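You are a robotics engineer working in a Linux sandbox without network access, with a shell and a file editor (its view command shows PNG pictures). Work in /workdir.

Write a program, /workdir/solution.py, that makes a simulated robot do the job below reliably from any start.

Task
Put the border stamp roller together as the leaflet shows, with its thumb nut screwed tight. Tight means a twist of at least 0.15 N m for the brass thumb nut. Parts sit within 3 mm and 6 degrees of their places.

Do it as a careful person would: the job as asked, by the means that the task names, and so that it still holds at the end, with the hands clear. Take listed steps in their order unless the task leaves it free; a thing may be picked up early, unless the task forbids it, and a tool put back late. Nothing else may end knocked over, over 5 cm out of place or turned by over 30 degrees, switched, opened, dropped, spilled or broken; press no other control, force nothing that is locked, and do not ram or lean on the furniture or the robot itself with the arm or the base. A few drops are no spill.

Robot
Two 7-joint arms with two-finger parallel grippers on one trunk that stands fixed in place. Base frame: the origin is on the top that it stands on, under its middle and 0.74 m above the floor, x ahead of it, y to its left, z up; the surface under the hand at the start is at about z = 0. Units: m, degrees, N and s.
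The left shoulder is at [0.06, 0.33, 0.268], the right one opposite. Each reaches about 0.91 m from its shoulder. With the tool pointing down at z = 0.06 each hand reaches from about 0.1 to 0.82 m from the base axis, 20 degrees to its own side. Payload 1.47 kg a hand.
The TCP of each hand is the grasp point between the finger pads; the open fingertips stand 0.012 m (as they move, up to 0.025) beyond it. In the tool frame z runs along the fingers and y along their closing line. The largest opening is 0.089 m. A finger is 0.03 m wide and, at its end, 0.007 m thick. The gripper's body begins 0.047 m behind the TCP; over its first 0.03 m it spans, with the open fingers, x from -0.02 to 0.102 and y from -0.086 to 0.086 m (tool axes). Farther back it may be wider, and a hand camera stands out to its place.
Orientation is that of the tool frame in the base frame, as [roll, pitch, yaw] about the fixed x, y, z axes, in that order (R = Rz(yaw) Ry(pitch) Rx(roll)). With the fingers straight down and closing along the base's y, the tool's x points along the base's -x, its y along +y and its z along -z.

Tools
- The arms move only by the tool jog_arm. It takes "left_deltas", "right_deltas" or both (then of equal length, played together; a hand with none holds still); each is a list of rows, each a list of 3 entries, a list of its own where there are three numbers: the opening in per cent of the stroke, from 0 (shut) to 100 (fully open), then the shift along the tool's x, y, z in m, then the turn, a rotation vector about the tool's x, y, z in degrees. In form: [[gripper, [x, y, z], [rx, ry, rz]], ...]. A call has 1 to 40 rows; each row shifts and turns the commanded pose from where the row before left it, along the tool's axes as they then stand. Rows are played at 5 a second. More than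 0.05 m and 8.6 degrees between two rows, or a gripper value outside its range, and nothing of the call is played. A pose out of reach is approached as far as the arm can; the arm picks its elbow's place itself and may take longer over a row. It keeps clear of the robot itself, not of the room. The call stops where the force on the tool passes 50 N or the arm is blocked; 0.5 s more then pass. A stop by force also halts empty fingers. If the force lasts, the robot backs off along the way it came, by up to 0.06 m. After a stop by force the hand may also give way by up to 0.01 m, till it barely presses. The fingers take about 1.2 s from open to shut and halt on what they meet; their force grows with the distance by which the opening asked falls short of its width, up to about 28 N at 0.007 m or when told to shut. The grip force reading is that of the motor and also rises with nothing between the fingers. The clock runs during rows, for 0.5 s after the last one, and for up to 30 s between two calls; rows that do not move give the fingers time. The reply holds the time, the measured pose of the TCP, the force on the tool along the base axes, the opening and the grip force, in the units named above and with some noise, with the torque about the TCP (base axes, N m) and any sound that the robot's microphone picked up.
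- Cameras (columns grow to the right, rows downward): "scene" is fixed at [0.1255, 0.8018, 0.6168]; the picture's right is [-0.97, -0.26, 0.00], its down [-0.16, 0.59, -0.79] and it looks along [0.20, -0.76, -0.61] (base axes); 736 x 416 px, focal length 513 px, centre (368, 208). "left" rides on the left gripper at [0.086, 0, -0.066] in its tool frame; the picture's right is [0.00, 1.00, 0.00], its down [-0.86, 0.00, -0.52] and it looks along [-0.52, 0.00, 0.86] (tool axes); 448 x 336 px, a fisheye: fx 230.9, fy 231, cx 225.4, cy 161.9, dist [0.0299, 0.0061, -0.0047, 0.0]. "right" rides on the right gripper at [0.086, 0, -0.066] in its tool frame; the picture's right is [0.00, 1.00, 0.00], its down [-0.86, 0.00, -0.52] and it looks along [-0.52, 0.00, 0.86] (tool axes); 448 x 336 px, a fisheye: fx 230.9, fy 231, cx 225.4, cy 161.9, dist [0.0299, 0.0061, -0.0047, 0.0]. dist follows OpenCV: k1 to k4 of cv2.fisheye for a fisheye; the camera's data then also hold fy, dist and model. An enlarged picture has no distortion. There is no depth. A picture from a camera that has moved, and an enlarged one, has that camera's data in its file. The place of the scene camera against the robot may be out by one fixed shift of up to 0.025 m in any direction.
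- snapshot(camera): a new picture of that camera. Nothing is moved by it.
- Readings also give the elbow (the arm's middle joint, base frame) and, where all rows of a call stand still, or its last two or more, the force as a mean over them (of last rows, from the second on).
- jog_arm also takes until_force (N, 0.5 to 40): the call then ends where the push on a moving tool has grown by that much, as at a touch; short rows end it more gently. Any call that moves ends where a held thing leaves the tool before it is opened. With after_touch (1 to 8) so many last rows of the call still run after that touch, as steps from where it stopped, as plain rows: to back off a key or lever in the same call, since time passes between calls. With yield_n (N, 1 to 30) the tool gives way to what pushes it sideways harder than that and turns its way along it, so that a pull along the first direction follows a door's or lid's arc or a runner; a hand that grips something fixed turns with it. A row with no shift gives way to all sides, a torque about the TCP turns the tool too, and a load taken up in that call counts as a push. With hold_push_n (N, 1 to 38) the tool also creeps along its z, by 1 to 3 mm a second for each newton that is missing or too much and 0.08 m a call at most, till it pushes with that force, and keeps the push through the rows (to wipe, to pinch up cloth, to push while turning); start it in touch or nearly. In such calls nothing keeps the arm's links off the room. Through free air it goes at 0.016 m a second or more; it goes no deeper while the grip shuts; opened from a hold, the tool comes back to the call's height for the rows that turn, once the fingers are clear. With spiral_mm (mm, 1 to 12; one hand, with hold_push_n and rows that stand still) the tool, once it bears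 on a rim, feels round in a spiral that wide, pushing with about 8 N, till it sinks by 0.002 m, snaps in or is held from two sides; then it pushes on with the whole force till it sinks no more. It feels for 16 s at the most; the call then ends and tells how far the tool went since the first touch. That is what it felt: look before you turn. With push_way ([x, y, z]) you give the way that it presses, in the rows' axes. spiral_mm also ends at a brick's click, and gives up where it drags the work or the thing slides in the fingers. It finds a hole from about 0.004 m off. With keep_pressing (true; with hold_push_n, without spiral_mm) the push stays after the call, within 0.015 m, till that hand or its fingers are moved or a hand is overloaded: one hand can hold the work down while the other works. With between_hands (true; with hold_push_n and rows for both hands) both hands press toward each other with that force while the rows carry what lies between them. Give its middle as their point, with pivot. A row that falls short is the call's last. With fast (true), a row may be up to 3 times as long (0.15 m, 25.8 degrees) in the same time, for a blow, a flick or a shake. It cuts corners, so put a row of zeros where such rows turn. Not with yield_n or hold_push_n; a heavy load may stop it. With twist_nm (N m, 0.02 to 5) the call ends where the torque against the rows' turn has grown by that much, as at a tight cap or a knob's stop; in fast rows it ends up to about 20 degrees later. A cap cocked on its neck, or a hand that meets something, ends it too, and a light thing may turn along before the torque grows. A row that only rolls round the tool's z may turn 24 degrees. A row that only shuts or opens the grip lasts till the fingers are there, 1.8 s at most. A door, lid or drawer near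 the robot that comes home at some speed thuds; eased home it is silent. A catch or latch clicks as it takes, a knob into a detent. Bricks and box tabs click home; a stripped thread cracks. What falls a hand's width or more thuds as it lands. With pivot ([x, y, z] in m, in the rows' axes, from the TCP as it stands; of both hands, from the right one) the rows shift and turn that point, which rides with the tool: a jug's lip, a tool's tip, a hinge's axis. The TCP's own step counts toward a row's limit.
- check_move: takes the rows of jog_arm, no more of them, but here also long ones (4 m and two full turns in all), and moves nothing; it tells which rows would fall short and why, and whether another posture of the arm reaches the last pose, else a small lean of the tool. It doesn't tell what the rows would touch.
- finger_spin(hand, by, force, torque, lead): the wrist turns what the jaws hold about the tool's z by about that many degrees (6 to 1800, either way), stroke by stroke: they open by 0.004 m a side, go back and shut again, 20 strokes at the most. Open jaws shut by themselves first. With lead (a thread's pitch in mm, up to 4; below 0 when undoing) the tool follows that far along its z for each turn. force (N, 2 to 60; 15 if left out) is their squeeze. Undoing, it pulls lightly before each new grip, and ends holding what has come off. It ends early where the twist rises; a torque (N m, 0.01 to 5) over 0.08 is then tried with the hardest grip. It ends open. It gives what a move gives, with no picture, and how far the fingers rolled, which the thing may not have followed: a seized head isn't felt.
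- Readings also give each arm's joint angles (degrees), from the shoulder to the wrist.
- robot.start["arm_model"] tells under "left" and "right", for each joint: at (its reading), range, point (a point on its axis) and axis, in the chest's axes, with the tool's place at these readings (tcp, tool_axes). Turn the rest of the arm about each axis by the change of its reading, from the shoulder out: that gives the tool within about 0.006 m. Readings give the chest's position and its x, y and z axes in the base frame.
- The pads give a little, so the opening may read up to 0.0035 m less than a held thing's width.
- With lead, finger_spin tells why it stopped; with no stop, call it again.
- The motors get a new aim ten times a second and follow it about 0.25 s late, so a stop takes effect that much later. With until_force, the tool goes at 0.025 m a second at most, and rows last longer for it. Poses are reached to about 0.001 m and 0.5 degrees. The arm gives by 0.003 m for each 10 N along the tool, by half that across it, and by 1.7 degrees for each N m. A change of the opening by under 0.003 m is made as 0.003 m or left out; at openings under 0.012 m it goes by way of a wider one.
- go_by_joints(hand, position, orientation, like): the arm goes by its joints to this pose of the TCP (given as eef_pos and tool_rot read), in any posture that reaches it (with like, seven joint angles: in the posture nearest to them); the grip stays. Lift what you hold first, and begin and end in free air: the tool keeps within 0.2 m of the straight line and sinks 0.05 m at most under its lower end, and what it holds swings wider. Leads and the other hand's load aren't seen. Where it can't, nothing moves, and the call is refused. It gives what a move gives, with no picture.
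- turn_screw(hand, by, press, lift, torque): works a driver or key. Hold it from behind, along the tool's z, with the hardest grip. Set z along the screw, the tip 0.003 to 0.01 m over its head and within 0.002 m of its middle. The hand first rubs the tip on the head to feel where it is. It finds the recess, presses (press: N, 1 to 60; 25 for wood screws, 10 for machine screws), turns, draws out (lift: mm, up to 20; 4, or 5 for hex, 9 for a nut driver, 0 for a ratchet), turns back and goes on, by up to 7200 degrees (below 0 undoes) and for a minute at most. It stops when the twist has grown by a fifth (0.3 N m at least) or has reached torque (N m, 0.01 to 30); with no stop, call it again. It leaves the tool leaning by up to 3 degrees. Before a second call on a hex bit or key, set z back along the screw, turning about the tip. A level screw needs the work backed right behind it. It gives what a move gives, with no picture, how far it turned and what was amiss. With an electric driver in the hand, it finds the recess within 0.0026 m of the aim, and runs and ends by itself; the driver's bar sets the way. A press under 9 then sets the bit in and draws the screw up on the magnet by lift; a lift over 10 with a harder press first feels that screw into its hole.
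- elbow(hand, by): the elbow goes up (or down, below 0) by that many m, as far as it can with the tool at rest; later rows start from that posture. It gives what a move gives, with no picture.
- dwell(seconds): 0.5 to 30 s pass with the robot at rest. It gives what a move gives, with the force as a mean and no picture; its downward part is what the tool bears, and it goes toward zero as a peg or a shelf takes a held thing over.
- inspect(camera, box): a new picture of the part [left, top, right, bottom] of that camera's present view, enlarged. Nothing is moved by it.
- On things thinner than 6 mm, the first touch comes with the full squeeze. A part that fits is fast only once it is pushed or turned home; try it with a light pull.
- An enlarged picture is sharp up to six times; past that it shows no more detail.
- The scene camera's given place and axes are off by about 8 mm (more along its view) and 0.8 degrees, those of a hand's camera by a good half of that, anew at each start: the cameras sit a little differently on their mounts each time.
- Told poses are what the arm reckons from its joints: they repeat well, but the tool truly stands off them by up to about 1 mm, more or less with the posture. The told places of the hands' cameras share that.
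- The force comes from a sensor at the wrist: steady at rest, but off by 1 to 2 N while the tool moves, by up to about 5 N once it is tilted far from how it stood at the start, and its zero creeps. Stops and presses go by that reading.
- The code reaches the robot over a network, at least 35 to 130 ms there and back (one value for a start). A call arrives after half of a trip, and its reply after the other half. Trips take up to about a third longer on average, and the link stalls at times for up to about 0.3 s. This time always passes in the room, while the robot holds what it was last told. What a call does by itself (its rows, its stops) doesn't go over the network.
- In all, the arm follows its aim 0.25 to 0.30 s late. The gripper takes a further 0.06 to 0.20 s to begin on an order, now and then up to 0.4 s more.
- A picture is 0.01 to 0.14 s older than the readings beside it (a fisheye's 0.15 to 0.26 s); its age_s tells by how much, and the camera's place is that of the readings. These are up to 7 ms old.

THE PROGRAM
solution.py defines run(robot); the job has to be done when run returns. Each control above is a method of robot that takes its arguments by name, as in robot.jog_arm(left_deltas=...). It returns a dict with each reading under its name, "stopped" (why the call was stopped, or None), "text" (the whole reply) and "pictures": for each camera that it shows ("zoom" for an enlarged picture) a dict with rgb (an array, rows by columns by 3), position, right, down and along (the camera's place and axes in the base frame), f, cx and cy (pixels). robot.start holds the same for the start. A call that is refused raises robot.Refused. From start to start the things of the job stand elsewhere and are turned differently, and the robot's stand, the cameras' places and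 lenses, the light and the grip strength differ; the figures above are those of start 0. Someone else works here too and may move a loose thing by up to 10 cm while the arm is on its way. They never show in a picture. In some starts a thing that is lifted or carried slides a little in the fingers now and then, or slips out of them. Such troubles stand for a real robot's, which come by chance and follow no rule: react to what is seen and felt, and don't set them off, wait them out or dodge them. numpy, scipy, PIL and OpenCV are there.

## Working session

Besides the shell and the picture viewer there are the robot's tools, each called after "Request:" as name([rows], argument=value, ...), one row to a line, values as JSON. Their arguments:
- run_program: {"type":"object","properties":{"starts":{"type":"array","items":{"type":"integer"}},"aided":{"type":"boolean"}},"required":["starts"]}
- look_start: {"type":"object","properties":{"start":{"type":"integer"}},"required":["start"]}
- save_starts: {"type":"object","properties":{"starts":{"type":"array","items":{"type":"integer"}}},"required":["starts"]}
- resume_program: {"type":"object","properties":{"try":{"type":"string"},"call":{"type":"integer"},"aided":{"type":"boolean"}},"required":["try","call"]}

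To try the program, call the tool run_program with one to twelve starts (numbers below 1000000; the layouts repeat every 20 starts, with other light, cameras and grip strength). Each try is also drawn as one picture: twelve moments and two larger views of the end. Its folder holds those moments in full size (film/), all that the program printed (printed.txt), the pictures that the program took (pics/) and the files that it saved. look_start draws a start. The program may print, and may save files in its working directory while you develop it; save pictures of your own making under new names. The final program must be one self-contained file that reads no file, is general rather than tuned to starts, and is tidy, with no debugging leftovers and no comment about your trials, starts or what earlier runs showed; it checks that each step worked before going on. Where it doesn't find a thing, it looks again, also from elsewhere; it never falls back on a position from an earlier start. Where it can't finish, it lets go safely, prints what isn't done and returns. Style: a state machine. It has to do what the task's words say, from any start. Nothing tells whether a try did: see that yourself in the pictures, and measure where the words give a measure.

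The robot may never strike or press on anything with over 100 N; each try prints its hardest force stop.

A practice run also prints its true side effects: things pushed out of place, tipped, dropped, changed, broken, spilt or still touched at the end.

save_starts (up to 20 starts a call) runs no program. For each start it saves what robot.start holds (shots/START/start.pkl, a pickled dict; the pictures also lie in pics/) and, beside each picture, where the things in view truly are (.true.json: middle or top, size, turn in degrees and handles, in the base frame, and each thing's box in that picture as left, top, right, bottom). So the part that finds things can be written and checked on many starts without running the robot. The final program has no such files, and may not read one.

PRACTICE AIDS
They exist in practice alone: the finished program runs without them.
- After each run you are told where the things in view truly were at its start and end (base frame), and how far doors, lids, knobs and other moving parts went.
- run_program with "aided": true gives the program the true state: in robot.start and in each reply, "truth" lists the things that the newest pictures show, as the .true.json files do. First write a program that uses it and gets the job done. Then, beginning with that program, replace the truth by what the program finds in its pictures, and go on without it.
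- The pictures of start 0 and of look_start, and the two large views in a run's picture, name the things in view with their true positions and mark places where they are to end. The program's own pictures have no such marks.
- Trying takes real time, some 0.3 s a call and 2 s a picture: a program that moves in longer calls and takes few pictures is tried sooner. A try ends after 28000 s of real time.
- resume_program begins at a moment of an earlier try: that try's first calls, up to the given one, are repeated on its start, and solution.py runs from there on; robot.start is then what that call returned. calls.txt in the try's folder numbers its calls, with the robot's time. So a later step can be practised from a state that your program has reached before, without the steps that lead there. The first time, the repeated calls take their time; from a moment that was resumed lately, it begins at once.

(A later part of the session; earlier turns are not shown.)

```bash
cd /workdir/dev; cat src/a_head.py src/b_arm.py
```

```text
"""Puts the border stamp roller together as its leaflet shows and screws the thumb nut tight."""
from collections import Counter, namedtuple
from enum import Enum, auto
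from functools import partial
from itertools import filterfalse, islice

import cv2
import numpy as np
from scipy.spatial.transform import Rotation

UP = np.array([0.0, 0.0, 1.0])


class Setback(Exception):
    """A step did not work out; the state machine decides how to go on."""


# ---------------------------------------------------------------- poses (4 x 4 matrices)

def pose(position=(0, 0, 0), turn=(0, 0, 0)):
    """The pose with this position and rotation vector (degrees)."""
    result = np.eye(4)
    result[:3, :3] = Rotation.from_rotvec(np.array(turn, float), degrees=True).as_matrix()
    result[:3, 3] = position
    return result


def flat(position, yaw):
    return pose(position, (0, 0, yaw))


def hand_pose(position, heading, lean=0.0):
    """Fingers down and the camera looking along the heading; a lean raises the camera's side."""
    return flat(position, heading) @ pose(turn=(0, 180, 0)) @ pose(turn=(0, lean, 0))


def shifted(frame, shift):
    return pose(shift) @ frame


def apply(frame, points):
    return np.asarray(points) @ frame[:3, :3].T + frame[:3, 3]


def inverse(frame):
    return np.linalg.inv(frame)


def turn_of(frame):
    return Rotation.from_matrix(frame[:3, :3]).as_rotvec(degrees=True)


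def yaw_of(frame):
    return np.degrees(np.arctan2(frame[1, 0], frame[0, 0]))


def tilt_of(frame):
    return np.degrees(np.arccos(np.clip(frame[2, 2], -1, 1)))


def wrap(angle, period=360.0):
    return (angle + period / 2) % period - period / 2


def norm(vectors):
    return np.linalg.norm(vectors, axis=-1)


# ---------------------------------------------------------------- the arms

STROKE = 0.089
SIDE_WALL_Y, BACK_WALL_X = -0.45, 0.68
LEAFLET_SLOPE, LEAFLET_TOP, LEAFLET_HALF_WIDTH = np.radians(56), 0.27, 0.21
CRUISE_Z = 0.088

# Balls that wrap an arm at zero joint angles: link, x, outward y, z from the shoulder, radius.
ARM_BALLS = np.array([
    [0, 0, 0, -.25, .065], [0, 0, 0, -.19, .052], [0, 0, 0, -.13, .05], [1, 0, 0, -.06, .05],
    [2, 0, -.08, 0, .052], [2, 0, 0, 0, .052], [2, 0, -.08, .115, .05], [2, 0, 0, .115, .05],
    [2, 0, 0, .19, .048], [3, .052, 0, .293, .052], [4, .052, .09, .293, .05],
    [4, -.025, .085, .39, .048], [4, -.025, 0, .39, .048], [5, -.025, 0, .48, .045],
    [5, -.025, .06, .56, .032], [5, -.025, .07, .636, .042], [6, -.025, 0, .636, .045],
    [6, -.101, 0, .61, .042], [6, -.101, 0, .70, .042], [7, -.101, 0, .78, .044],
    [7, -.101, .052, .825, .032], [7, -.101, -.052, .825, .032], [7, -.187, 0, .816, .022],
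    [7, -.101, .028, .875, .02], [7, -.101, -.028, .875, .02]])
BALL_LINK, BALL_RADIUS = ARM_BALLS[:, 0].astype(int), ARM_BALLS[:, 4]


def tip_reach(opening):
    """How far the fingertips, which swing on links, stand beyond the TCP."""
    return np.sqrt(0.055 ** 2 - (0.0355 - (STROKE - opening) / 2) ** 2) - 0.03


def ball_gap(first, first_radius, second, second_radius):
    """The least gap between two sets of balls, for each posture."""
    square = ((first ** 2).sum(-1)[:, :, None] + (second ** 2).sum(-1)[:, None]
              - 2 * first @ second.transpose(0, 2, 1))
    return (np.sqrt(np.abs(square)) - first_radius[:, None] - second_radius).min((1, 2))


class Chain:
    """Kinematics of one arm, for many postures (rows of joint angles in radians) at once."""

    def __init__(self, model, chest):
        self.low, self.high = np.radians(model["range"]).T
        self.points = np.array(model["point"]) + chest
        self.axes = np.array(model["axis"]) / norm(model["axis"])[:, None]
        self.tool = pose(np.array(model["tcp"]) + chest)
        self.tool[:3, :3] = Rotation.from_matrix(np.transpose(model["tool_axes"])).as_matrix()
        links = self.links(-np.radians([model["at"]]))
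        points, axes = self.joints(links)
        self.points, self.axes, self.tool = points[0], axes[0], links[0, 7] @ self.tool
        self.ball_centres = self.points[0] + ARM_BALLS[:, 1:4] * [1, np.sign(self.points[0, 1]), 1]

    def links(self, postures):
        frames = np.tile(np.eye(4), (len(postures), 8, 1, 1))
        for k in range(7):
            turn = Rotation.from_rotvec(postures[:, k, None] * self.axes[k]).as_matrix()
            frames[:, k + 1, :3, :3] = turn
            frames[:, k + 1, :3, 3] = self.points[k] - turn @ self.points[k]
            frames[:, k + 1] = frames[:, k] @ frames[:, k + 1]
        return frames

    def joints(self, links):
        turns = links[:, :7, :3, :3]
        return (np.einsum("nkij,kj->nki", turns, self.points) + links[:, :7, :3, 3],
                np.einsum("nkij,kj->nki", turns, self.axes))

    def tools(self, postures):
        return self.links(postures)[:, 7] @ self.tool

    def balls(self, postures):
        links = self.links(postures)[:, BALL_LINK]
        return np.einsum("nkij,kj->nki", links[..., :3, :3], self.ball_centres) + links[..., :3, 3]

    def solve(self, goals, postures):
        """Postures for the goal poses, found from the given ones, and whether each reaches."""
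        for _ in range(30):
            links = self.links(postures)
            tools = links[:, 7] @ self.tool
            points, axes = self.joints(links)
            turn = goals[..., :3, :3] @ tools[:, :3, :3].transpose(0, 2, 1)
            error = np.hstack([goals[..., :3, 3] - tools[:, :3, 3],
                               0.25 * Rotation.from_matrix(turn).as_rotvec()])
            if norm(error).max() < 1e-4:
                break
            rates = np.concatenate([np.cross(axes, tools[:, None, :3, 3] - points), 0.25 * axes], 2)
            damped = rates.transpose(0, 2, 1) @ rates + 1e-4 * np.eye(6)
            step = (rates @ np.linalg.solve(damped, error[..., None]))[..., 0]
            step /= np.maximum(1, np.abs(step).max(1, keepdims=True) / 0.4)
            postures = np.clip(postures + step, self.low + 0.05, self.high - 0.05)
        return postures, norm(error) < 5e-4


class Arm:
    """One arm: its readings, the choice of its postures and its moves."""

    def __init__(self, cell, side):
        self.cell, self.side = cell, side
        self.chain = Chain(cell.robot.start["arm_model"][side], cell.robot.start["chest position"])
        self.other = None
        self.opening, self.aim = STROKE, self.pose
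        self.random = np.random.default_rng(0)
        self.camera = Camera(self)

    def reading(self, name):
        return np.array(self.cell.readings[f"{self.side}_{name}"], float)

    @property
    def pose(self):
        turn = Rotation.from_euler("xyz", self.reading("tool_rot"), degrees=True)
        return pose(self.reading("eef_pos"), turn.as_rotvec(degrees=True))

    @property
    def posture(self):
        return np.radians(self.reading("joint angles"))

    @property
    def width(self):
        return float(self.reading("gripper_width"))

    def clearance(self, postures):
        """The least gap to the walls, the leaflet, the trunk, the other arm and the arm itself."""
        balls, radius = self.chain.balls(postures), BALL_RADIUS
        x, y, z = balls.transpose(2, 0, 1)
        beyond, aside, _ = apply(inverse(self.cell.leaflet_foot), balls).transpose(2, 0, 1)
        leaflet = np.max([z * np.cos(LEAFLET_SLOPE) - beyond * np.sin(LEAFLET_SLOPE), z - LEAFLET_TOP,
                          np.abs(aside) - LEAFLET_HALF_WIDTH], 0)
        trunk = np.hypot(x, y) - np.where(z < 0.14, 0.1, 0.05)
        table = np.where((BALL_LINK > 1) & (BALL_LINK < 7), z - 0.04, 1.0)
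        room = np.min([y - SIDE_WALL_Y, BACK_WALL_X - x, leaflet, trunk, table], 0) - radius
        lower, upper = BALL_LINK <= 2, BALL_LINK >= 5
        other = self.other.chain.balls(self.other.posture[None])
        return np.min([room[:, BALL_LINK > 1].min(1), ball_gap(balls, radius, other, radius) - 0.012,
                       ball_gap(balls[:, lower], radius[lower], balls[:, upper], radius[upper])], 0)

    def discomfort(self, postures):
        """Grows near obstacles, joint limits and the wrist's singularity, and with a low elbow."""
        gap = self.clearance(postures)
        margin = np.minimum(postures - self.chain.low, self.chain.high - postures)
        cost = (np.clip(1 - gap / 0.04, 0, None) ** 2 * 8
                + (np.clip(1 - margin / np.radians([30, 30, 30, 20, 30, 30, 40]), 0, None) ** 2).sum(1) * 6
                + np.clip(1 - np.abs(postures[:, 5]) / 0.5, 0, None) ** 2 * 6
                + 0.5 * postures[:, 1] ** 2 + 0.3 * postures[:, 2] ** 2 + 1.5 * (postures[:, 5] < 0))
        return np.where(gap > 0.004, cost, np.inf)

    def choose(self, options, costs):
        """Picks one of the options, each a run of nearby poses; returns its index and first posture."""
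        options, now = np.array(options), self.posture
        count = max(24, 240 // len(options))
        index = np.repeat(np.arange(len(options)), count)
        reach = options[index, 0, :3, 3] - self.chain.points[0]
        seeds = self.random.normal([0, 0, 0, 2.4, 0, 0.8, 0], [0.3, 0.4, 0.7, 0.3, 0.3, 0.2, 1.5], (len(index), 7))
        seeds[:, 0] += np.arctan2(reach[:, 1], reach[:, 0]) * self.chain.axes[0, 2] - seeds[:, 2]
        seeds[1::2, 4:6] = self.random.choice([-2.6, 2.6], (len(index) // 2, 1)) * [1, 0] + [0, -0.7]
        seeds[::count] = now
        cost, postures, first = np.broadcast_to(costs, len(options))[index].astype(float), seeds, None
        for step in range(options.shape[1]):
            before = postures
            postures, reached = self.chain.solve(options[index, step], before)
            first = postures if first is None else first
            steady = step == 0 or np.abs(postures - before).max(1) < 1.0
            cost += np.where(reached & steady, self.discomfort(postures) / options.shape[1], np.inf)
        cost += 0.25 * norm((first - now) * [1, 1, 1, 1, 1, 1, 0.4]) + 2 * (first[:, 5] * now[5] < 0)
        best = np.argmin(cost)
        if not np.isfinite(cost[best]):
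            raise Setback(f"the {self.side} arm has no clear posture for the place")
        return index[best], first[best]

    def plain_way(self, goal):
        """The straight way to a posture: that of the hand where there is one, else in joint angles."""
        way = np.linspace(self.posture, goal, 17)
        tools = self.chain.tools(way)
        upright = [hand_pose((0, 0, 0), yaw_of(tool) + 180) for tool in tools]
        leans = np.linspace(*(turn_of(inverse(upright[k]) @ tools[k]) for k in (0, -1)), len(way))
        positions = np.linspace(tools[0, :3, 3], tools[-1, :3, 3], len(way))
        goals = [shifted(hand @ pose(turn=lean), position) for hand, lean, position in zip(upright, leans, positions)]
        straight, reached = self.chain.solve(np.array(goals), way)
        return straight if reached.all() and np.abs(np.diff(straight, 2, 0)).max() < 0.2 else way

    def route(self, goal):
        """A clear way to a posture: the plain one, bent where need be and kept low."""
        plain = self.plain_way(goal)
        share, length = np.linspace(0, 1, len(plain))[:, None], np.abs(goal - plain[0]).max()
        waves = np.hstack([np.sin(np.pi * share), np.sin(2 * np.pi * share)])
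        gap_ends, z_ends = self.clearance(plain[[0, -1]]), self.chain.tools(plain[[0, -1]])[:, 2, 3]
        gap_needed = np.minimum(0.025, (gap_ends - 0.004 + 0.03 * length * np.abs(share - [0, 1])).min(1))
        z_needed = min(CRUISE_Z, *z_ends) - 0.006
        bends, spread = np.zeros((1, 2, 7)), 0.1 + 0.1 * length
        for attempt in range(16):
            ways = np.clip(plain + waves @ bends, self.chain.low, self.chain.high)
            heights = self.chain.tools(ways.reshape(-1, 7))[:, 2, 3].reshape(len(ways), -1)
            gaps = self.clearance(ways.reshape(-1, 7)).reshape(len(ways), -1)
            lack = (np.clip(gap_needed - gaps, 0, None) + np.clip(z_needed - heights, 0, None)).sum(1)
            climb = np.clip(heights.max(1) - z_ends.max(), 0, None)
            order = np.argsort(lack + 0.1 * climb + 0.002 * np.sqrt((bends ** 2).sum((1, 2))))
            if lack[order[0]] < 0.002 and (climb[order[0]] < 0.02 or attempt > 9):
                return ways[order[0]]
            tries = bends[order[:8]].mean(0) + spread * self.random.normal(size=(100, 2, 7)) * [[1], [0.4]]
            bends, spread = np.concatenate([bends[order[:1]], tries]), spread * 0.8
        raise Setback(f"the {self.side} arm has no clear way")

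    def visit(self, options, costs=0.0):
        """Travels to the start of the best option, in hops that stay on the planned way."""
        choice, goal = self.choose(options, costs)
        way = self.route(goal)
        while len(way) > 1:
            hop = max(k for k in range(1, len(way)) if k == 1 or self.is_straight(way[:k + 1]))
            way = way[hop:]
            self.aim = self.chain.tools(way[:1])[0]
            angles = Rotation.from_matrix(self.aim[:3, :3]).as_euler("xyz", degrees=True)
            reply = self.cell.call("go_by_joints", hand=self.side, position=self.aim[:3, 3].tolist(),
                                   orientation=angles.tolist(), like=np.degrees(way[0]).tolist())
            if reply["stopped"]:
                raise Setback(reply["stopped"])
        return choice

    def is_straight(self, way):
        chord = np.linspace(way[0], way[-1], len(way))
        on_way, on_chord = self.chain.tools(way)[:, :3, 3], self.chain.tools(chord)[:, :3, 3]
        line = np.linspace(on_way[0], on_way[-1], len(way))
        return norm(on_way - on_chord).max() < 0.006 and norm(on_way - line).max() < 0.04

    def is_at(self, goal, distance=0.003, angle=2.0):
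        miss = inverse(self.pose) @ goal
        return norm(miss[:3, 3]) < distance and norm(turn_of(miss)) < angle

    def jog(self, steps, **options):
        """Plays steps of shift and turn; returns why they were stopped, if they were."""
        rows = [[100 * self.opening / STROKE, list(map(float, shift)), list(map(float, turn))]
                for shift, turn in steps]
        return self.cell.call("jog_arm", **{f"{self.side}_deltas": rows}, **options)["stopped"]

    def approach(self, goal, step, **options):
        """Moves in a straight line, reckoned from the last aim, on which the rows build."""
        change = inverse(self.aim if self.is_at(self.aim, 0.002, 1.0) else self.pose) @ goal
        shift, turn = change[:3, 3], turn_of(change)
        count = int(np.clip(np.ceil(max(norm(shift) / step, norm(turn) / 7)), 1, 40))
        stopped = self.jog([(apply(pose(turn=-turn * k / count), shift / count), turn / count)
                            for k in range(count)], **options)
        self.aim = self.pose if stopped else goal
        return stopped

    def move(self, goal, step=0.025, **options):
        """A move that has to arrive."""
        stopped = self.approach(goal, step, **options)
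        if stopped or not self.is_at(goal, 0.006, 3.0):
            raise Setback(f"the {self.side} hand did not arrive: {stopped or 'out of reach'}")

    def rise(self, height=CRUISE_Z):
        if self.pose[2, 3] < height - 0.002:
            self.move(shifted(self.pose, UP * (height - self.pose[2, 3])), 0.008)

    def settle(self):
        if not self.cell.at_rest:
            self.cell.call("dwell", seconds=0.6)

    def set_fingers(self, opening):
        self.opening = float(np.clip(opening, 0, STROKE))
        self.jog([((0, 0, 0), (0, 0, 0))])

    def holds(self, width):
        return self.opening == 0 and abs(self.width - width) < 0.004


class Cell:
    """The robot, its latest readings and the leaflet that its arms have to keep clear of."""

    def __init__(self, robot):
        self.robot, self.readings, self.at_rest = robot, dict(robot.start), False
        self.leaflet_foot = flat((0.36, 0.08, 0), 0)
        self.left, self.right = Arm(self, "left"), Arm(self, "right")
        self.left.other, self.right.other = self.right, self.left

    def call(self, control, **arguments):
        try:
            reply = getattr(self.robot, control)(**arguments)
        except self.robot.Refused as refusal:
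            raise Setback(f"{control} was refused: {refusal}") from refusal
        self.readings.update(reply)
        self.at_rest = control in ("dwell", "snapshot", "inspect")
        return reply
```

```bash
cd /workdir/dev; cat src/c_vision.py src/d_parts.py
```

```text
# ---------------------------------------------------------------- outlines and their fit to pictures

MM = 0.001

# How the colour changes outward across an edge; ANY takes every change.
ANY, LIGHTER, DARKER = (0, 0, 0), (0.33, 0.33, 0.33), (-0.33, -0.33, -0.33)
OFF_PINK, OFF_TEAL, OFF_GREY = (-1, 1, 0), (1, -1, 0), (1, 0, -1)
OFF_YELLOW, OFF_BRASS = (-1, 0, 1), (1, -2, 1)


def edge(points, along, tone):
    """Rows of point (given in mm), direction and tone; seen from above, the inside is on the left."""
    return np.hstack(np.broadcast_arrays(np.array(points) * MM, along, np.array(tone, float)))


def line(start, end, tone, count=12):
    along = np.subtract(end, start)
    return edge(np.linspace(start, end, count), along / norm(along), tone)


def ring(radius, z, tone, x=0.0, count=40, middle=0.0, span=360.0):
    angles = np.radians(middle + span * ((np.arange(count) + 0.5) / count - 0.5))
    outward = np.stack([np.cos(angles), np.sin(angles), 0 * angles], 1)
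    return edge(radius * outward + [x, 0, z], np.cross(UP, outward), tone)


def oblong(start, end, half_width, z, tone, counts):
    """The sides of a rectangle along x, without its corners."""
    return np.vstack([line((start + 3, -half_width, z), (end - 3, -half_width, z), tone, counts[0]),
                      line((end, 3 - half_width, z), (end, half_width - 3, z), tone, counts[1]),
                      line((end - 3, half_width, z), (start + 3, half_width, z), tone, counts[0]),
                      line((start, half_width - 3, z), (start, 3 - half_width, z), tone, counts[1])])


def faces(edges, eye):
    """Whether the wall under each point of an outline faces the eye."""
    return (np.cross(edges[:, 3:6], UP) * (eye - edges[:, :3])).sum(1) > 0


def silhouette(edges, depth, eye):
    """The outline of a solid that reaches down from these edges by the depth (mm)."""
    return edges - np.outer(faces(edges, eye), np.eye(9)[2] * depth * MM)


def prism(rim, depth, eye):
    """The edges of a solid under a closed rim, of this depth (mm), as they show from any side."""
    facing, foot, edges = faces(rim, eye), rim - np.eye(9)[2] * depth * MM, []
    for loop, outward in ((rim.copy(), 1), (foot.copy(), -1)):
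        side = np.sign(eye[2] - loop[0, 2])
        loop[:, 3:6] *= side
        loop[facing & (side == outward), 6:] = ANY
        edges.append(loop[facing | (side == outward)])
    for k in np.flatnonzero(facing != np.roll(facing, 1)):
        ends = np.array([rim[k, :3], foot[k, :3]]) / MM
        edges.append(line(*(ends if facing[k] else ends[::-1]), rim[k, 6:], 10)[1:-1])
    edges = np.vstack(edges)
    return edges[np.abs(edges[:, 3:6] @ eye) < 0.9 * norm(eye)]


def post(radius, bottom, top, eye, count=10):
    """The two sides of an upright cylinder."""
    side = radius * np.cross(UP, eye) / norm(eye[:2])
    if norm(eye[:2]) < 0.2 * eye[2]:
        return np.empty((0, 9))
    return np.vstack([line(side + UP * bottom, side + UP * top, ANY, count),
                      line(-side + UP * top, -side + UP * bottom, ANY, count)])


def moved(edges, frame):
    return np.hstack([apply(frame, edges[:, :3]), edges[:, 3:6] @ frame[:3, :3].T, edges[:, 6:]])


def offset_poses(offsets):
    """Poses from rows of shift (mm) and turn (degrees)."""
    frames = np.tile(np.eye(4), (len(offsets), 1, 1))
    frames[:, :3, :3] = Rotation.from_rotvec(offsets[:, 3:], degrees=True).as_matrix()
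    frames[:, :3, 3] = offsets[:, :3] * MM
    return frames


def to_pixels(lens, rays):
    """Where rays (camera axes) fall in a plain or a fisheye picture."""
    aside, depth = rays[..., :2], rays[..., 2:]
    if lens.get("model") == "fisheye":
        radius = np.maximum(norm(aside)[..., None], 1e-9)
        angle = np.arctan2(radius, depth)
        plane = aside / radius * angle * np.polyval([*lens["dist"][::-1], 1], np.minimum(angle, 1.3) ** 2)
    else:
        plane = aside / np.maximum(depth, 1e-3)
    return plane * lens["f"] + [lens["cx"] - 0.5, lens["cy"] - 0.5]


class View:
    """A picture and the pose of the camera that took it."""

    def __init__(self, picture, camera):
        self.lens, self.camera = picture, camera
        image = picture["rgb"].astype(np.float32)
        self.images = {blur: cv2.GaussianBlur(image, (0, 0), blur) for blur in (1, 3, 8)}

    def coarse(self, frame):
        """This view with pixels of half a millimetre at the frame, which smooths knurls and treads."""
        scale = norm((frame - self.camera)[:3, 3]) / (0.5 * MM * self.lens["f"])
        picture = {key: self.lens[key] * scale for key in ("f", "cx", "cy")}
        picture["rgb"] = cv2.resize(self.lens["rgb"], None, fx=scale, fy=scale, interpolation=cv2.INTER_AREA)
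        return View(picture, self.camera)

    def project(self, points):
        return to_pixels(self.lens, apply(inverse(self.camera), points))

    def holds(self, pixels, margin=3):
        return ((pixels > margin) & (pixels < np.array(self.images[1].shape[1::-1]) - 1 - margin)).all(-1)

    def colours(self, pixels, blur=1):
        """The colours at a two-dimensional array of pixels."""
        return cv2.remap(self.images[blur], np.clip(pixels, -9, 9999).astype(np.float32), None,
                         cv2.INTER_LINEAR, borderMode=cv2.BORDER_REPLICATE)

    def trace(self, edges, frames):
        """The pixels and outward normals of the edges, for each of the poses."""
        turns, places = frames[:, :3, :3].transpose(0, 2, 1), frames[:, None, :3, 3]
        pixels = self.project(edges[:, :3] @ turns + places)
        along = self.project((edges[:, :3] + 0.1 * MM * edges[:, 3:6]) @ turns + places) - pixels
        return pixels, along[..., ::-1] * [-1, 1] / (norm(along)[..., None] + 1e-9)

    def contrast(self, pixels, normals, tones, blur=1):
        """How strongly the colour changes across the pixels in the way that the tones expect."""
        change = self.colours(pixels + blur * normals, blur) - self.colours(pixels - blur * normals, blur)
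        return np.where(tones.any(-1), (change * tones).sum(-1), 0.5 * norm(change))

    def edge_offsets(self, pixels, normals, tones, reach):
        """How far along each normal the edge lies, and whether there is one."""
        steps = np.arange(-reach, reach + 0.1, 0.5)
        profile = self.contrast(pixels + steps[:, None, None] * normals, normals, tones)
        peak = (profile * (1 - 0.4 * (steps[:, None] / reach) ** 2)).argmax(0).clip(1, len(steps) - 2)
        before, top, after = (profile[peak + k, np.arange(len(pixels))] for k in (-1, 0, 1))
        finer = 0.25 * (before - after) / np.minimum(before - 2 * top + after, -1e-6)
        return steps[peak] + finer.clip(-1, 1), (np.abs(finer) < 1) & (top > 4) & self.holds(pixels)


Match = namedtuple("Match", "pose support")


def match(views, outline, guess, spread):
    """The pose near the guess at which the outline fits best, and the share of it that is seen.

    The spread tells how far to search along and about the guess's axes (mm, degrees).
    """
    spread = np.array(spread, float)
    sights = [(view, outline(apply(inverse(guess), view.camera[:3, 3]))) for view in views]
    random = np.random.default_rng(0)
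    seeds = random.uniform(-1, 1, (1200, 6)) * spread
    seeds = seeds[np.argsort(-agreement(sights, guess @ offset_poses(seeds), (3, 8)))[:16]]
    for scatter, blurs in ((0.16, (3, 8)), (0.08, (3, 8)), (0.04, (3,))):
        tries = seeds + scatter * spread * np.vstack([np.zeros((1, 16, 6)), random.normal(size=(24, 16, 6))])
        scores = agreement(sights, guess @ offset_poses(tries.reshape(-1, 6)), blurs).reshape(-1, 16)
        seeds = tries[scores.argmax(0), range(16)][np.argsort(-scores.max(0))]
    return max((refine(sights, guess, seed, spread) for seed in (np.zeros(6), *seeds[:4])),
               key=lambda fit: fit.support)


def agreement(sights, frames, blurs):
    """For each of the poses, how well the outline lies on edges of the blurred pictures."""
    score = 0
    for view, edges in sights:
        pixels, normals = view.trace(edges[::2], frames)
        for blur in blurs:
            contrast = view.contrast(pixels, normals, edges[::2, 6:], blur)
            score = score + (contrast / (np.abs(contrast) + 12)).sum(1)
    return score


def refine(sights, guess, offset, spread):
    nudges = np.vstack([np.zeros(6), 0.01 * np.eye(6)])
    for reach in (8, 6, 4, 3, 3, 3):
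        frames, rates, misses, found, shown = guess @ offset_poses(offset + nudges), [], [], [], 0
        for view, edges in sights:
            pixels, normals = view.trace(edges, frames)
            miss, seen = view.edge_offsets(pixels[0], normals[0], edges[:, 6:], reach)
            rates.append(((pixels[1:] - pixels[0]) * normals[0]).sum(-1).T / 0.01)
            misses.append(miss)
            found.append(seen)
            shown += view.holds(pixels[0]).sum()
        rates, misses, found = np.vstack(rates), np.hstack(misses), np.hstack(found)
        step, stiffness = np.zeros(6), (3 / spread) ** 2
        for _ in range(4):
            weights = found / (1 + ((misses - rates @ step) / (0.25 * reach)) ** 2) ** 2
            step = np.linalg.solve(rates.T @ (weights[:, None] * rates) + np.diag(stiffness),
                                   rates.T @ (weights * misses) - stiffness * offset)
        offset = offset + step
    support = (found / (1 + (misses - rates @ step) ** 4)).sum() / max(shown, len(found) / len(sights))
    return Match(guess @ offset_poses(offset[None])[0], support)


def box_round(frame, reach, height):
    """Points round an upright cylinder on the frame."""
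    return apply(frame, np.vstack([ring(reach / MM, z, ANY, count=8)[:, :3] for z in (0, height / MM)]))


def finger_outline(eye):
    """The edges of the open fingers that the hand's camera sees against the background."""
    corners = np.array([[-14.25, 44.4, -24], [-14.36, 44.4, 7], [-10, 44.4, 10.45], [11, 44.4, 10.45],
                        [14, 47.5, 11.55], [14, 51, 11.55], [15, 52.17, 9], [15, 52.2, 1],
                        [8, 58.37, -6], [8, 58.5, -25]]).reshape(-1, 2, 3)
    return np.vstack([line(end, start, LIGHTER, 16) for start, end in corners]
                     + [line(start, end, LIGHTER, 16) for start, end in corners * [1, -1, 1]])


class Camera:
    """The camera on a hand."""

    def __init__(self, arm):
        self.arm, self.lens = arm, arm.cell.robot.start["pictures"][arm.side]
        told = pose(self.lens["position"])
        told[:3, :3] = Rotation.from_matrix(
            np.transpose([self.lens[axis] for axis in ("right", "down", "along")])).as_matrix()
        self.mount, self.calibrated = inverse(arm.pose) @ told, False

    def wide(self):
        self.arm.settle()
        picture = self.arm.cell.call("snapshot", camera=self.arm.side)["pictures"][self.arm.side]
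        return View(picture, self.arm.pose @ self.mount)

    def zoom(self, points):
        """An enlarged picture that holds the points."""
        self.arm.settle()
        camera, size = self.arm.pose @ self.mount, np.array(self.lens["rgb"].shape[1::-1])
        pixels = to_pixels(self.lens, apply(inverse(camera), points))
        low = np.clip(pixels.min(0) - 4, 0, size - 40)
        high = np.clip(pixels.max(0) + 4, low + 40, size)
        reply = self.arm.cell.call("inspect", camera=self.arm.side, box=[int(v) for v in (*low, *high)])
        return View(reply["pictures"]["zoom"], camera)

    def calibrate(self):
        """Finds how the camera truly sits on the hand, from its view of the open fingers."""
        tool = self.arm.pose
        fit = match([self.wide()], finger_outline, tool, (14, 14, 14, 0.5, 0.5, 0.5))
        margins = np.vstack([np.eye(3), -np.eye(3)])[:, None] * 0.004
        views = [self.zoom(np.vstack(finger + margins))
                 for finger in np.split(apply(fit.pose, finger_outline(None)[:, :3]), 2)]
        fit = match(views, finger_outline, fit.pose, (2, 2, 2, 1, 1, 1))
        if fit.support < 0.7:
            raise Setback(f"the {self.arm.side} camera does not see its fingers clearly")
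        self.mount, self.calibrated = inverse(fit.pose) @ tool @ self.mount, True


# ---------------------------------------------------------------- the roller's parts
# A part's frame lies in the middle of its underside. The handle's lies under the axle, with x
# toward the grip. An outline serves to measure a part that lies flat, and a sketch to find it;
# a solid and a ridge do the same for a part that has tumbled.

STUD_TOP, PIN_X, BLOCK_TOP, BLOCK_WIDTH, GRIP_WIDTH = 0.049, 0.052, 0.033, 0.0214, 0.026
HANDLE_MIDDLE, NUT_HOME, THREAD_PITCH_MM = 0.076, 0.037, 1.0


def turned_over(height):
    """The frame of a part of this height (m) that has been turned upside down in its place."""
    return pose(UP * height, (180, 0, 0))


def on_faces(marks, height, eye):
    """Marks that a part of this height (mm) bears on both faces, as far as the eye sees them."""
    rise = (eye[2] - height * MM / 2) / norm(eye)
    marks = marks if rise > 0 else moved(marks, turned_over(height * MM))
    return marks if abs(rise) > 0.15 else marks[:0]


def wheel_outline(height, tone, eye):
    return np.vstack([ring(22.42, height - 0.65, tone, count=80), ring(5.24, height, ANY, count=24)])


def wheel_solid(height, tone, radius, eye):
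    return np.vstack([prism(ring(radius, height - 0.7, ANY, count=48), height - 1.4, eye),
                      on_faces(wheel_outline(height, tone, eye)[::2], height, eye)])


def spacer_outline(eye):
    return np.vstack([silhouette(ring(10.9, 5.4, LIGHTER, count=60), 4.7, eye), ring(5.27, 6, ANY, count=30)])


def spacer_solid(eye):
    return np.vstack([prism(ring(10.9, 5.7, LIGHTER), 5.4, eye), on_faces(ring(5.27, 6, ANY, count=12), 6, eye)])


def nut_outline(eye):
    rim = ring(11.64, 13.2, OFF_YELLOW, count=48)
    flanks = rim.copy()
    flanks[:, 3:6] += 0.45 * np.cross(rim[:, 3:6], UP) * np.tile([[-1], [1]], (24, 1))
    flanks[:, 2] = silhouette(rim, 8.5, eye)[:, 2]
    return np.vstack([flanks, ring(3.36, 14, ANY, count=28)])


def nut_solid(eye):
    collar = prism(ring(7, 4, ANY, count=20), 3.7, eye)
    toward_head = collar[:, :2] + eye[:2] / eye[2] * (0.004 - collar[:, 2:3])
    return np.vstack([prism(ring(11.64, 13.6, OFF_BRASS), 9.3, eye),
                      collar[(norm(toward_head) > 0.012) | (eye[2] < 0)],
                      on_faces(ring(3.36, 14, ANY, count=12), 14, eye)])


def plate_outline(eye):
    half = np.vstack([line((-32, -11.05, 4), (32, -11.05, 4), ANY, 24),
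                      line((39.05, -5, 4), (39.05, 5, 4), ANY, 8), ring(3.14, 4, ANY, x=26, count=24)])
    return np.vstack([half, moved(half, flat((0, 0, 0), 180))])


def plate_solid(eye):
    holes = np.vstack([ring(3.14, 4, ANY, x=x, count=10) for x in (-26, 26)])
    return np.vstack([prism(oblong(-39, 39, 11, 4, ANY, (20, 6)), 4, eye), on_faces(holes, 4, eye)])


Sketch = namedtuple("Sketch", "edges contrast yaws reach", defaults=[(0,), 0.003])


def ridge(half_length, half_width, z, tone, contrast, step):
    edges = oblong(-half_length, half_length, half_width, z, tone, (max(2, half_length // 6), 2))
    return Sketch(edges, contrast, range(0, 180, step), half_width * MM)


# The seat is where a part comes to rest on the handle (the nut: on the start of the thread); the
# tip is the height of the fingertips over its underside.
Part = namedtuple("Part", "name width length height seat tip outline solid sketch ridge")
PINK = Part("pink wheel", 0.052, 0.052, 0.012, pose((0, 0, 0.004)), 0.002,
            partial(wheel_outline, 12, OFF_PINK), partial(wheel_solid, 12, OFF_PINK, 24.5),
            Sketch(ring(22, 12, OFF_PINK, count=16), 0.2), ridge(21, 9, 29, (0.1, 2.1, -1.9), 0.15, 15))
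SPACER = Part("spacer", 0.022, 0.022, 0.006, pose((0, 0, 0.016)), -0.0005, spacer_outline, spacer_solid,
              Sketch(ring(11, 6, LIGHTER, count=12), 0.3), ridge(9, 6, 14, LIGHTER, 0.4, 30))
TEAL = Part("teal wheel", 0.052, 0.052, 0.010, pose((0, 0, 0.022)), 0.002,
            partial(wheel_outline, 10, OFF_TEAL), partial(wheel_solid, 10, OFF_TEAL, 25.2),
            Sketch(ring(22, 10, OFF_TEAL, count=16), 0.2), ridge(21, 9, 29, (1.1, 0.1, -0.9), 0.15, 15))
PLATE = Part("side plate", 0.022, 0.078, 0.004, pose((PIN_X / 2, 0, BLOCK_TOP)), -0.001, plate_outline, plate_solid,
             Sketch(np.vstack([oblong(-39, 39, 11, 4, OFF_GREY, (8, 3)),
                               *(ring(3, 4, np.divide(LIGHTER, 4), x=x, count=6) for x in (-26, 26))]),
                    0.02, range(0, 180, 6)), ridge(38, 5, 22, (0.8, -0.2, -1.2), 0.15, 4))
NUT = Part("thumb nut", 0.024, 0.024, 0.014, pose((0, 0, 0.043)), 0.003, nut_outline, nut_solid,
           Sketch(ring(12, 12, OFF_YELLOW, count=12), 0.3), ridge(9, 7, 14, OFF_BRASS, 0.3, 30))
PARTS = (PINK, SPACER, TEAL, PLATE, NUT)

# The tops of the peg and the two bars on which these parts lie in their tray, in the parts' frames.
RESTS = {SPACER.name: ring(7, 0, ANY, count=12),
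         PLATE.name: np.vstack([oblong(x - 4, x + 4, 15, 0, ANY, (2, 8)) for x in (-18, 18)])}

HANDLE_SKETCH = Sketch(np.vstack([oblong(38, 66, 11, 30, OFF_GREY, (3, 3)),
                                  line((80, -13, 14), (165, -13, 14), OFF_YELLOW, 6),
                                  line((165, 13, 14), (80, 13, 14), OFF_YELLOW, 6),
                                  ring(13, 14, OFF_YELLOW, x=165, count=3, span=150)]), 0.05, range(0, 360, 4))
TRAY_SKETCH = Sketch(oblong(-84, 84, 94, 10, OFF_GREY, (8, 8)), 0.15, range(0, 180, 3))
LEAFLET_SKETCH = Sketch(np.vstack([line((0, 205, 3), (0, -205, 3), OFF_GREY, 24),
                                   line((10, -210, 18), (30, -210, 48), OFF_GREY, 3),
                                   line((30, 210, 48), (10, 210, 18), OFF_GREY, 3)]), 0.15, np.arange(-36, 36, 1.5))


def tray_outline(eye):
    return silhouette(oblong(-84, 84, 94, 6, OFF_GREY, (24, 24)), -10, eye)


def roller_outline(fitted):
    """The outline of the handle with so many parts on it."""
    def outline(eye):
        edges = [ring(2.87, 40, DARKER, x=51.95, count=20)]
        if fitted == 0:
            edges += [ring(16, 4, OFF_GREY, middle=180, span=180), line((1, -16, 4), (34, -13.5, 4), OFF_GREY),
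                      line((34, 13.5, 4), (1, 16, 4), OFF_GREY)]
        else:
            top = PARTS[min(fitted, 4) - 1]
            edges.append(moved(top.outline(apply(inverse(top.seat), eye)), top.seat))
        if fitted < 4:
            block = oblong(38.3, 65.6, 10.7, 32.1, LIGHTER, (12, 12))
            edges.append(block[~faces(block, eye)])
        else:
            edges.append(ring(22.42, 31.35, OFF_TEAL, middle=180, span=280))
        if fitted < 5:
            return np.vstack([*edges, ring(2.0, 49, ANY, count=16), post(2.9, 39, 46, eye)])
        edges = np.vstack(edges)
        return edges[norm(edges[:, :2]) > 0.018]
    return outline
```

```bash
cd /workdir/dev; cat src/e_bench.py
```

```text
# ---------------------------------------------------------------- the rough search of the table

TUMBLES = [pose(turn=UP * yaw) @ pose(turn=(0, tilt, 0))
           for tilt, count in zip(range(0, 181, 30), (1, 6, 10, 12, 10, 6, 1)) for yaw in range(0, 360, 360 // count)]
ROLLS = [pose(turn=UP * yaw) @ pose(turn=(roll, 0, 0)) for yaw in range(0, 180, 30) for roll in range(-60, 91, 30)]


class Plan:
    """The table as seen from above, made from a wide picture."""

    CELL, BORDER = 0.002, 112

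    def __init__(self, view):
        self.view, self.layers = view, {}
        self.ground = np.indices((510, 760)).transpose(1, 2, 0) * self.CELL + [-0.19, -0.67]
        inner = self.ground[self.BORDER:-self.BORDER, self.BORDER:-self.BORDER]
        self.places = np.dstack([inner, 0 * inner[..., 0]])
        self.open = view.holds(view.project(self.places))

    def layer(self, z, tone):
        """The log colours on a level, weighed by a tone, so that shadows and colour casts drop out."""
        key = (z, *tone)
        if key not in self.layers:
            points = np.dstack([self.ground, np.full(self.ground.shape[:2], z)])
            self.layers[key] = np.log(self.view.colours(self.view.project(points)) + 10) @ np.float32(tone)
        return self.layers[key]

    def votes(self, edges, contrast, reach):
        """For each place, how well the edges agree with the picture there (at most 1)."""
        total, (rows, columns) = 0, self.open.shape
        for edge_row in edges:
            layer = self.layer(round(edge_row[2], 3), edge_row[6:])
            across = reach * np.cross(edge_row[3:6], UP)[:2]
            outer, inner = (layer[i:i + rows, j:j + columns] for i, j in
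                            np.round((edge_row[:2] + [across, -across]) / self.CELL).astype(int) + self.BORDER)
            total = total + (outer - inner) / (np.abs(outer - inner) + contrast)
        return total / len(edges)

    def candidates(self, sketch, z=0.0, apart=0.025):
        """The poses at which the sketch fits the open part of the table, best first."""
        votes = np.array([self.votes(moved(sketch.edges, flat(UP * z, yaw)), sketch.contrast, sketch.reach)
                          for yaw in sketch.yaws])
        score, best_yaw = np.where(self.open, votes.max(0), 0), votes.argmax(0)
        while score.max() > 0.33:
            cell = np.unravel_index(score.argmax(), score.shape)
            yield flat(self.places[cell] + UP * z, sketch.yaws[best_yaw[cell]])
            score[norm(self.places - self.places[cell]) < apart] = 0

    def close(self, frame, start, end, half_width):
        """Leaves a rectangle out of further searches."""
        self.open &= gap_to_oblong(self.places, frame, start, end, half_width) > 0

    def close_leaflet(self, foot):
        """Leaves out what the leaflet covers in the picture."""
        eye, places = (apply(inverse(foot), points) for points in (self.view.camera[:3, 3], self.places))
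        normal = [-np.sin(LEAFLET_SLOPE), 0, np.cos(LEAFLET_SLOPE)]
        share = eye @ normal / np.maximum((eye - places) @ normal, 0.01)
        aside = eye[1] + share * (places[..., 1] - eye[1])
        self.open &= (places[..., 0] < -0.006) | (np.abs(aside) > LEAFLET_HALF_WIDTH + 0.02)


def gap_to_oblong(points, frame, start, end, half_width):
    """How far the points lie outside a rectangle along the frame's x."""
    local = apply(inverse(frame), points)
    return np.maximum(np.abs(local[..., 0] - (start + end) / 2) - (end - start) / 2,
                      np.abs(local[..., 1]) - half_width)


def top_edge(part, place):
    """Points round the upper edge of a part."""
    radius, z = part.width / 2 / MM, part.height / MM
    shape = oblong(-39, 39, radius, z, ANY, (16, 4)) if part is PLATE else ring(radius, z, ANY)
    return apply(place, shape[:, :3])


def right_side_up(part, place):
    """Only the nut has an upper side of its own; the other parts are the same either way up."""
    return place if part is NUT or tilt_of(place) < 90 else place @ turned_over(part.height)


def best_of(fits):
    return max(fits, key=lambda fit: fit.support)


def match_tumbled(views, part, spot):
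    """The fit of a part near the spot, however it is turned."""
    turns = ROLLS if part is PLATE else [turn for turn in TUMBLES if part is NUT or tilt_of(turn) < 100]
    spin = 18 if part is PLATE else 0.1
    rough = [match(views, part.solid, spot @ turn @ pose(-UP * part.height / 2), (8, 8, 8, 18, 18, spin))
             for turn in turns]
    return best_of(match(views, part.solid, fit.pose, (2, 2, 2, 8, 8, spin / 4))
                   for fit in sorted(rough, key=lambda fit: -fit.support)[:4])


def first_seen(fits, support):
    return next((fit.pose for fit in fits if fit.support > support), None)


class Bench:
    """What lies where on the table, and the room that this leaves."""

    def __init__(self, cell):
        self.cell, self.camera = cell, cell.left.camera
        self.trays, self.rests, self.handle, self.loose, self.fitted = [], {}, None, {}, 0
        self.vacant = []  # spots at which a close look did not show the next part

    def sight_roller(self, guess, doubt):
        """The fit of the roller within the doubt (mm) of the guess."""
        guess = flat(guess[:3, 3] * [1, 1, 0] + UP * 0.0005, yaw_of(guess))
        view = self.camera.zoom(box_round(guess @ pose((0.022, 0, 0)), 0.048 + doubt * MM, STUD_TOP))
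        return match([view], roller_outline(self.fitted), guess, (doubt, doubt, 1, 0.1, 0.1, 5))

    def sight_part(self, part, guess, doubt, tilt=0.3):
        """The fit of a part within the doubt (mm along x, y, z) of the guess, also tried aslant."""
        view = self.camera.zoom(box_round(guess, part.length / 2 + (max(doubt[:2]) + 2) * MM, part.height))
        if tilt_of(guess) > 30:
            return match([view.coarse(guess)], part.solid, guess, (*doubt, 6, 6, 6 if part is PLATE else 0.1))
        turn = 9 if part is PLATE or part is NUT else 0.1
        fit = match([view], part.outline, guess, (*doubt, tilt, tilt, turn))
        aslant = match([view], part.outline, guess, (*doubt, 25, 25, turn)) if fit.support < 0.9 else fit
        return aslant if aslant.support > fit.support + 0.1 else fit

    def sight_plate_on_roller(self):
        view = self.camera.zoom(box_round(self.handle @ PLATE.seat, 0.07, 0.01))
        rough = best_of(match([view], PLATE.outline, self.handle @ pose((x, 0, BLOCK_TOP), UP * yaw),
                              (24, 24, 4, 6, 6, 18)) for x in (0, 40) for yaw in range(0, 180, 30))
        return match([view], PLATE.outline, rough.pose, (3, 3, 3, 12, 12, 3))

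    def is_vacant(self, spot):
        return any(norm((spot - other)[:2, 3]) < 0.01 for other in self.vacant)

    def sightings(self, part, plan):
        """Fits of a part at the places where it may lie flat."""
        is_next = part is PARTS[self.fitted]
        guesses = (guess for guess in plan.candidates(part.sketch, 0.008) if not (is_next and self.is_vacant(guess)))
        for guess in islice(guesses, 4):
            yield self.sight_part(part, guess, (9, 9, 9))
        if is_next and part is PLATE and self.handle is not None:
            yield self.sight_plate_on_roller()

    def likely_spots(self, part, plans):
        """Where a part that is not seen lying flat may have come to rest, best first."""
        ranked = []
        for plan in plans:
            plan.close(self.handle, -0.016, 0.18, 0.012)
            for sketch, z, count in ((part.ridge, 0, 3), (part.sketch, 0.008, 1)):
                spots = (spot for spot in plan.candidates(sketch, z) if not self.is_vacant(spot))
                height = part.width / 2 + 0.003 if sketch is part.ridge else 0.016
                ranked += enumerate((pose((*spot[:2, 3], height)) for spot in islice(spots, count)), 3 - count)
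        return [spot for _, spot in sorted(ranked, key=lambda pair: pair[0])]

    def find_fixtures(self, plan):
        self.cell.leaflet_foot = next(plan.candidates(LEAFLET_SKETCH), self.cell.leaflet_foot)
        self.trays = [match([plan.view], tray_outline, guess, (6, 6, 0.3, 0.1, 0.1, 3)).pose
                      for guess in islice(plan.candidates(TRAY_SKETCH, apart=0.17), 2)]

    def find_roller_and(self, parts, plan):
        """Says whether the roller and the first of the parts were found."""
        plan.close_leaflet(self.cell.leaflet_foot)
        for arm in (self.cell.left, self.cell.right):
            plan.close(pose(arm.chain.points[0]), -1, 0.07, 0.07)
        if self.handle is None:
            guesses = islice(plan.candidates(HANDLE_SKETCH), 4)
            self.handle = first_seen((self.sight_roller(guess, 9) for guess in guesses), 0.33)
        for part in parts:
            if part.name not in self.loose:
                place = first_seen(self.sightings(part, plan), 0.65)
                if place is None:
                    continue
                self.loose[part.name] = right_side_up(part, place)
            plan.close(self.loose[part.name], -part.length / 2, part.length / 2, part.width / 2)
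        return self.handle is not None and all(part.name in self.loose for part in parts[:1])

    def note_rest(self, part, place):
        """Keeps in mind what a part that was just taken lay on."""
        if part.name in RESTS and place[2, 3] > 0.011:
            self.rests.setdefault(part.name, apply(place, RESTS[part.name][:, :3]))

    def obstacles(self, but=None):
        """Points along the upper edges of the trays' rims and rests and of the loose parts."""
        rims = [apply(tray, oblong(-89 + inset, 89 - inset, 99 - inset, 17, ANY, (36, 40))[:, :3])
                for tray in self.trays for inset in (0, 4)]
        parts = [top_edge(part, self.loose[part.name]) for part in PARTS
                 if part is not but and part.name in self.loose]
        return np.vstack([np.ones((1, 3)), *rims, *parts, *self.rests.values()])

    def roller_points(self):
        """Points along the upper edges of the roller."""
        edges = np.vstack([oblong(-16, 38, 16, 4, ANY, (10, 6)), oblong(38, 66, 11, 33, ANY, (6, 4)),
                           oblong(66, 178, 13, 28, ANY, (22, 5)), ring(5, 33, ANY, count=8),
                           ring(3, 49, ANY, count=6), ring(3, 41, ANY, x=52, count=6)])
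        parts = [top_edge(part, part.seat) for part in PARTS[:self.fitted]]
        return apply(self.handle, np.vstack([edges[:, :3], *parts]))

    def free_place(self, with_roller):
        """The spot of bare table that lies farthest from everything."""
        spots = np.array([(x, y, 0) for x in np.arange(0.2, 0.42, 0.01) for y in np.arange(-0.1, 0.3, 0.01)])
        points = np.vstack([self.obstacles(), self.roller_points()]) if with_roller else self.obstacles()
        gaps = [norm(spots[:, None, :2] - points[:, :2]).min(1),
                -apply(inverse(self.cell.leaflet_foot), spots)[:, 0] - 0.03,
                norm((spots - self.cell.left.chain.points[0])[:, :2]) - 0.17,
                *(gap_to_oblong(spots, tray, -0.09, 0.09, 0.1) for tray in self.trays)]
        return spots[np.min(gaps, 0).argmax()]

    def is_near_seat(self, part):
        return norm((self.loose[part.name] - self.handle @ part.seat)[:3, 3]) < 0.006

    def work_room(self, handle, points):
        """The least margin that a place of the handle leaves for both arms' work."""
        axle, yaw = handle[:3, 3], yaw_of(handle)
        before = -apply(inverse(self.cell.leaflet_foot) @ handle, [(0, 0, 0), (0.26, 0, 0)])[:, 0]
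        from_arm = norm((axle - self.cell.left.chain.points[0])[:2])
        return min(gap_to_oblong(points, handle, -0.03, 0.185, 0.04).min(), before[0] - 0.1, before[1] - 0.01,
                   axle[0] - 0.22, axle[1] - 0.04, from_arm - 0.21, (yaw + 85) * MM, (-10 - yaw) * MM)

    def best_workplace(self):
        points = self.obstacles()
        places = [flat((x, y, 0), yaw) for x in np.arange(0.23, 0.38, 0.01) for y in np.arange(0.05, 0.25, 0.01)
                  for yaw in range(-80, -10, 5)]
        return max(places, key=lambda place: self.work_room(place, points))

    def roller_is_badly_placed(self, but):
        points = self.obstacles(but)
        return self.work_room(self.handle, points) < min(0, self.work_room(self.best_workplace(), points) - 0.012)
```

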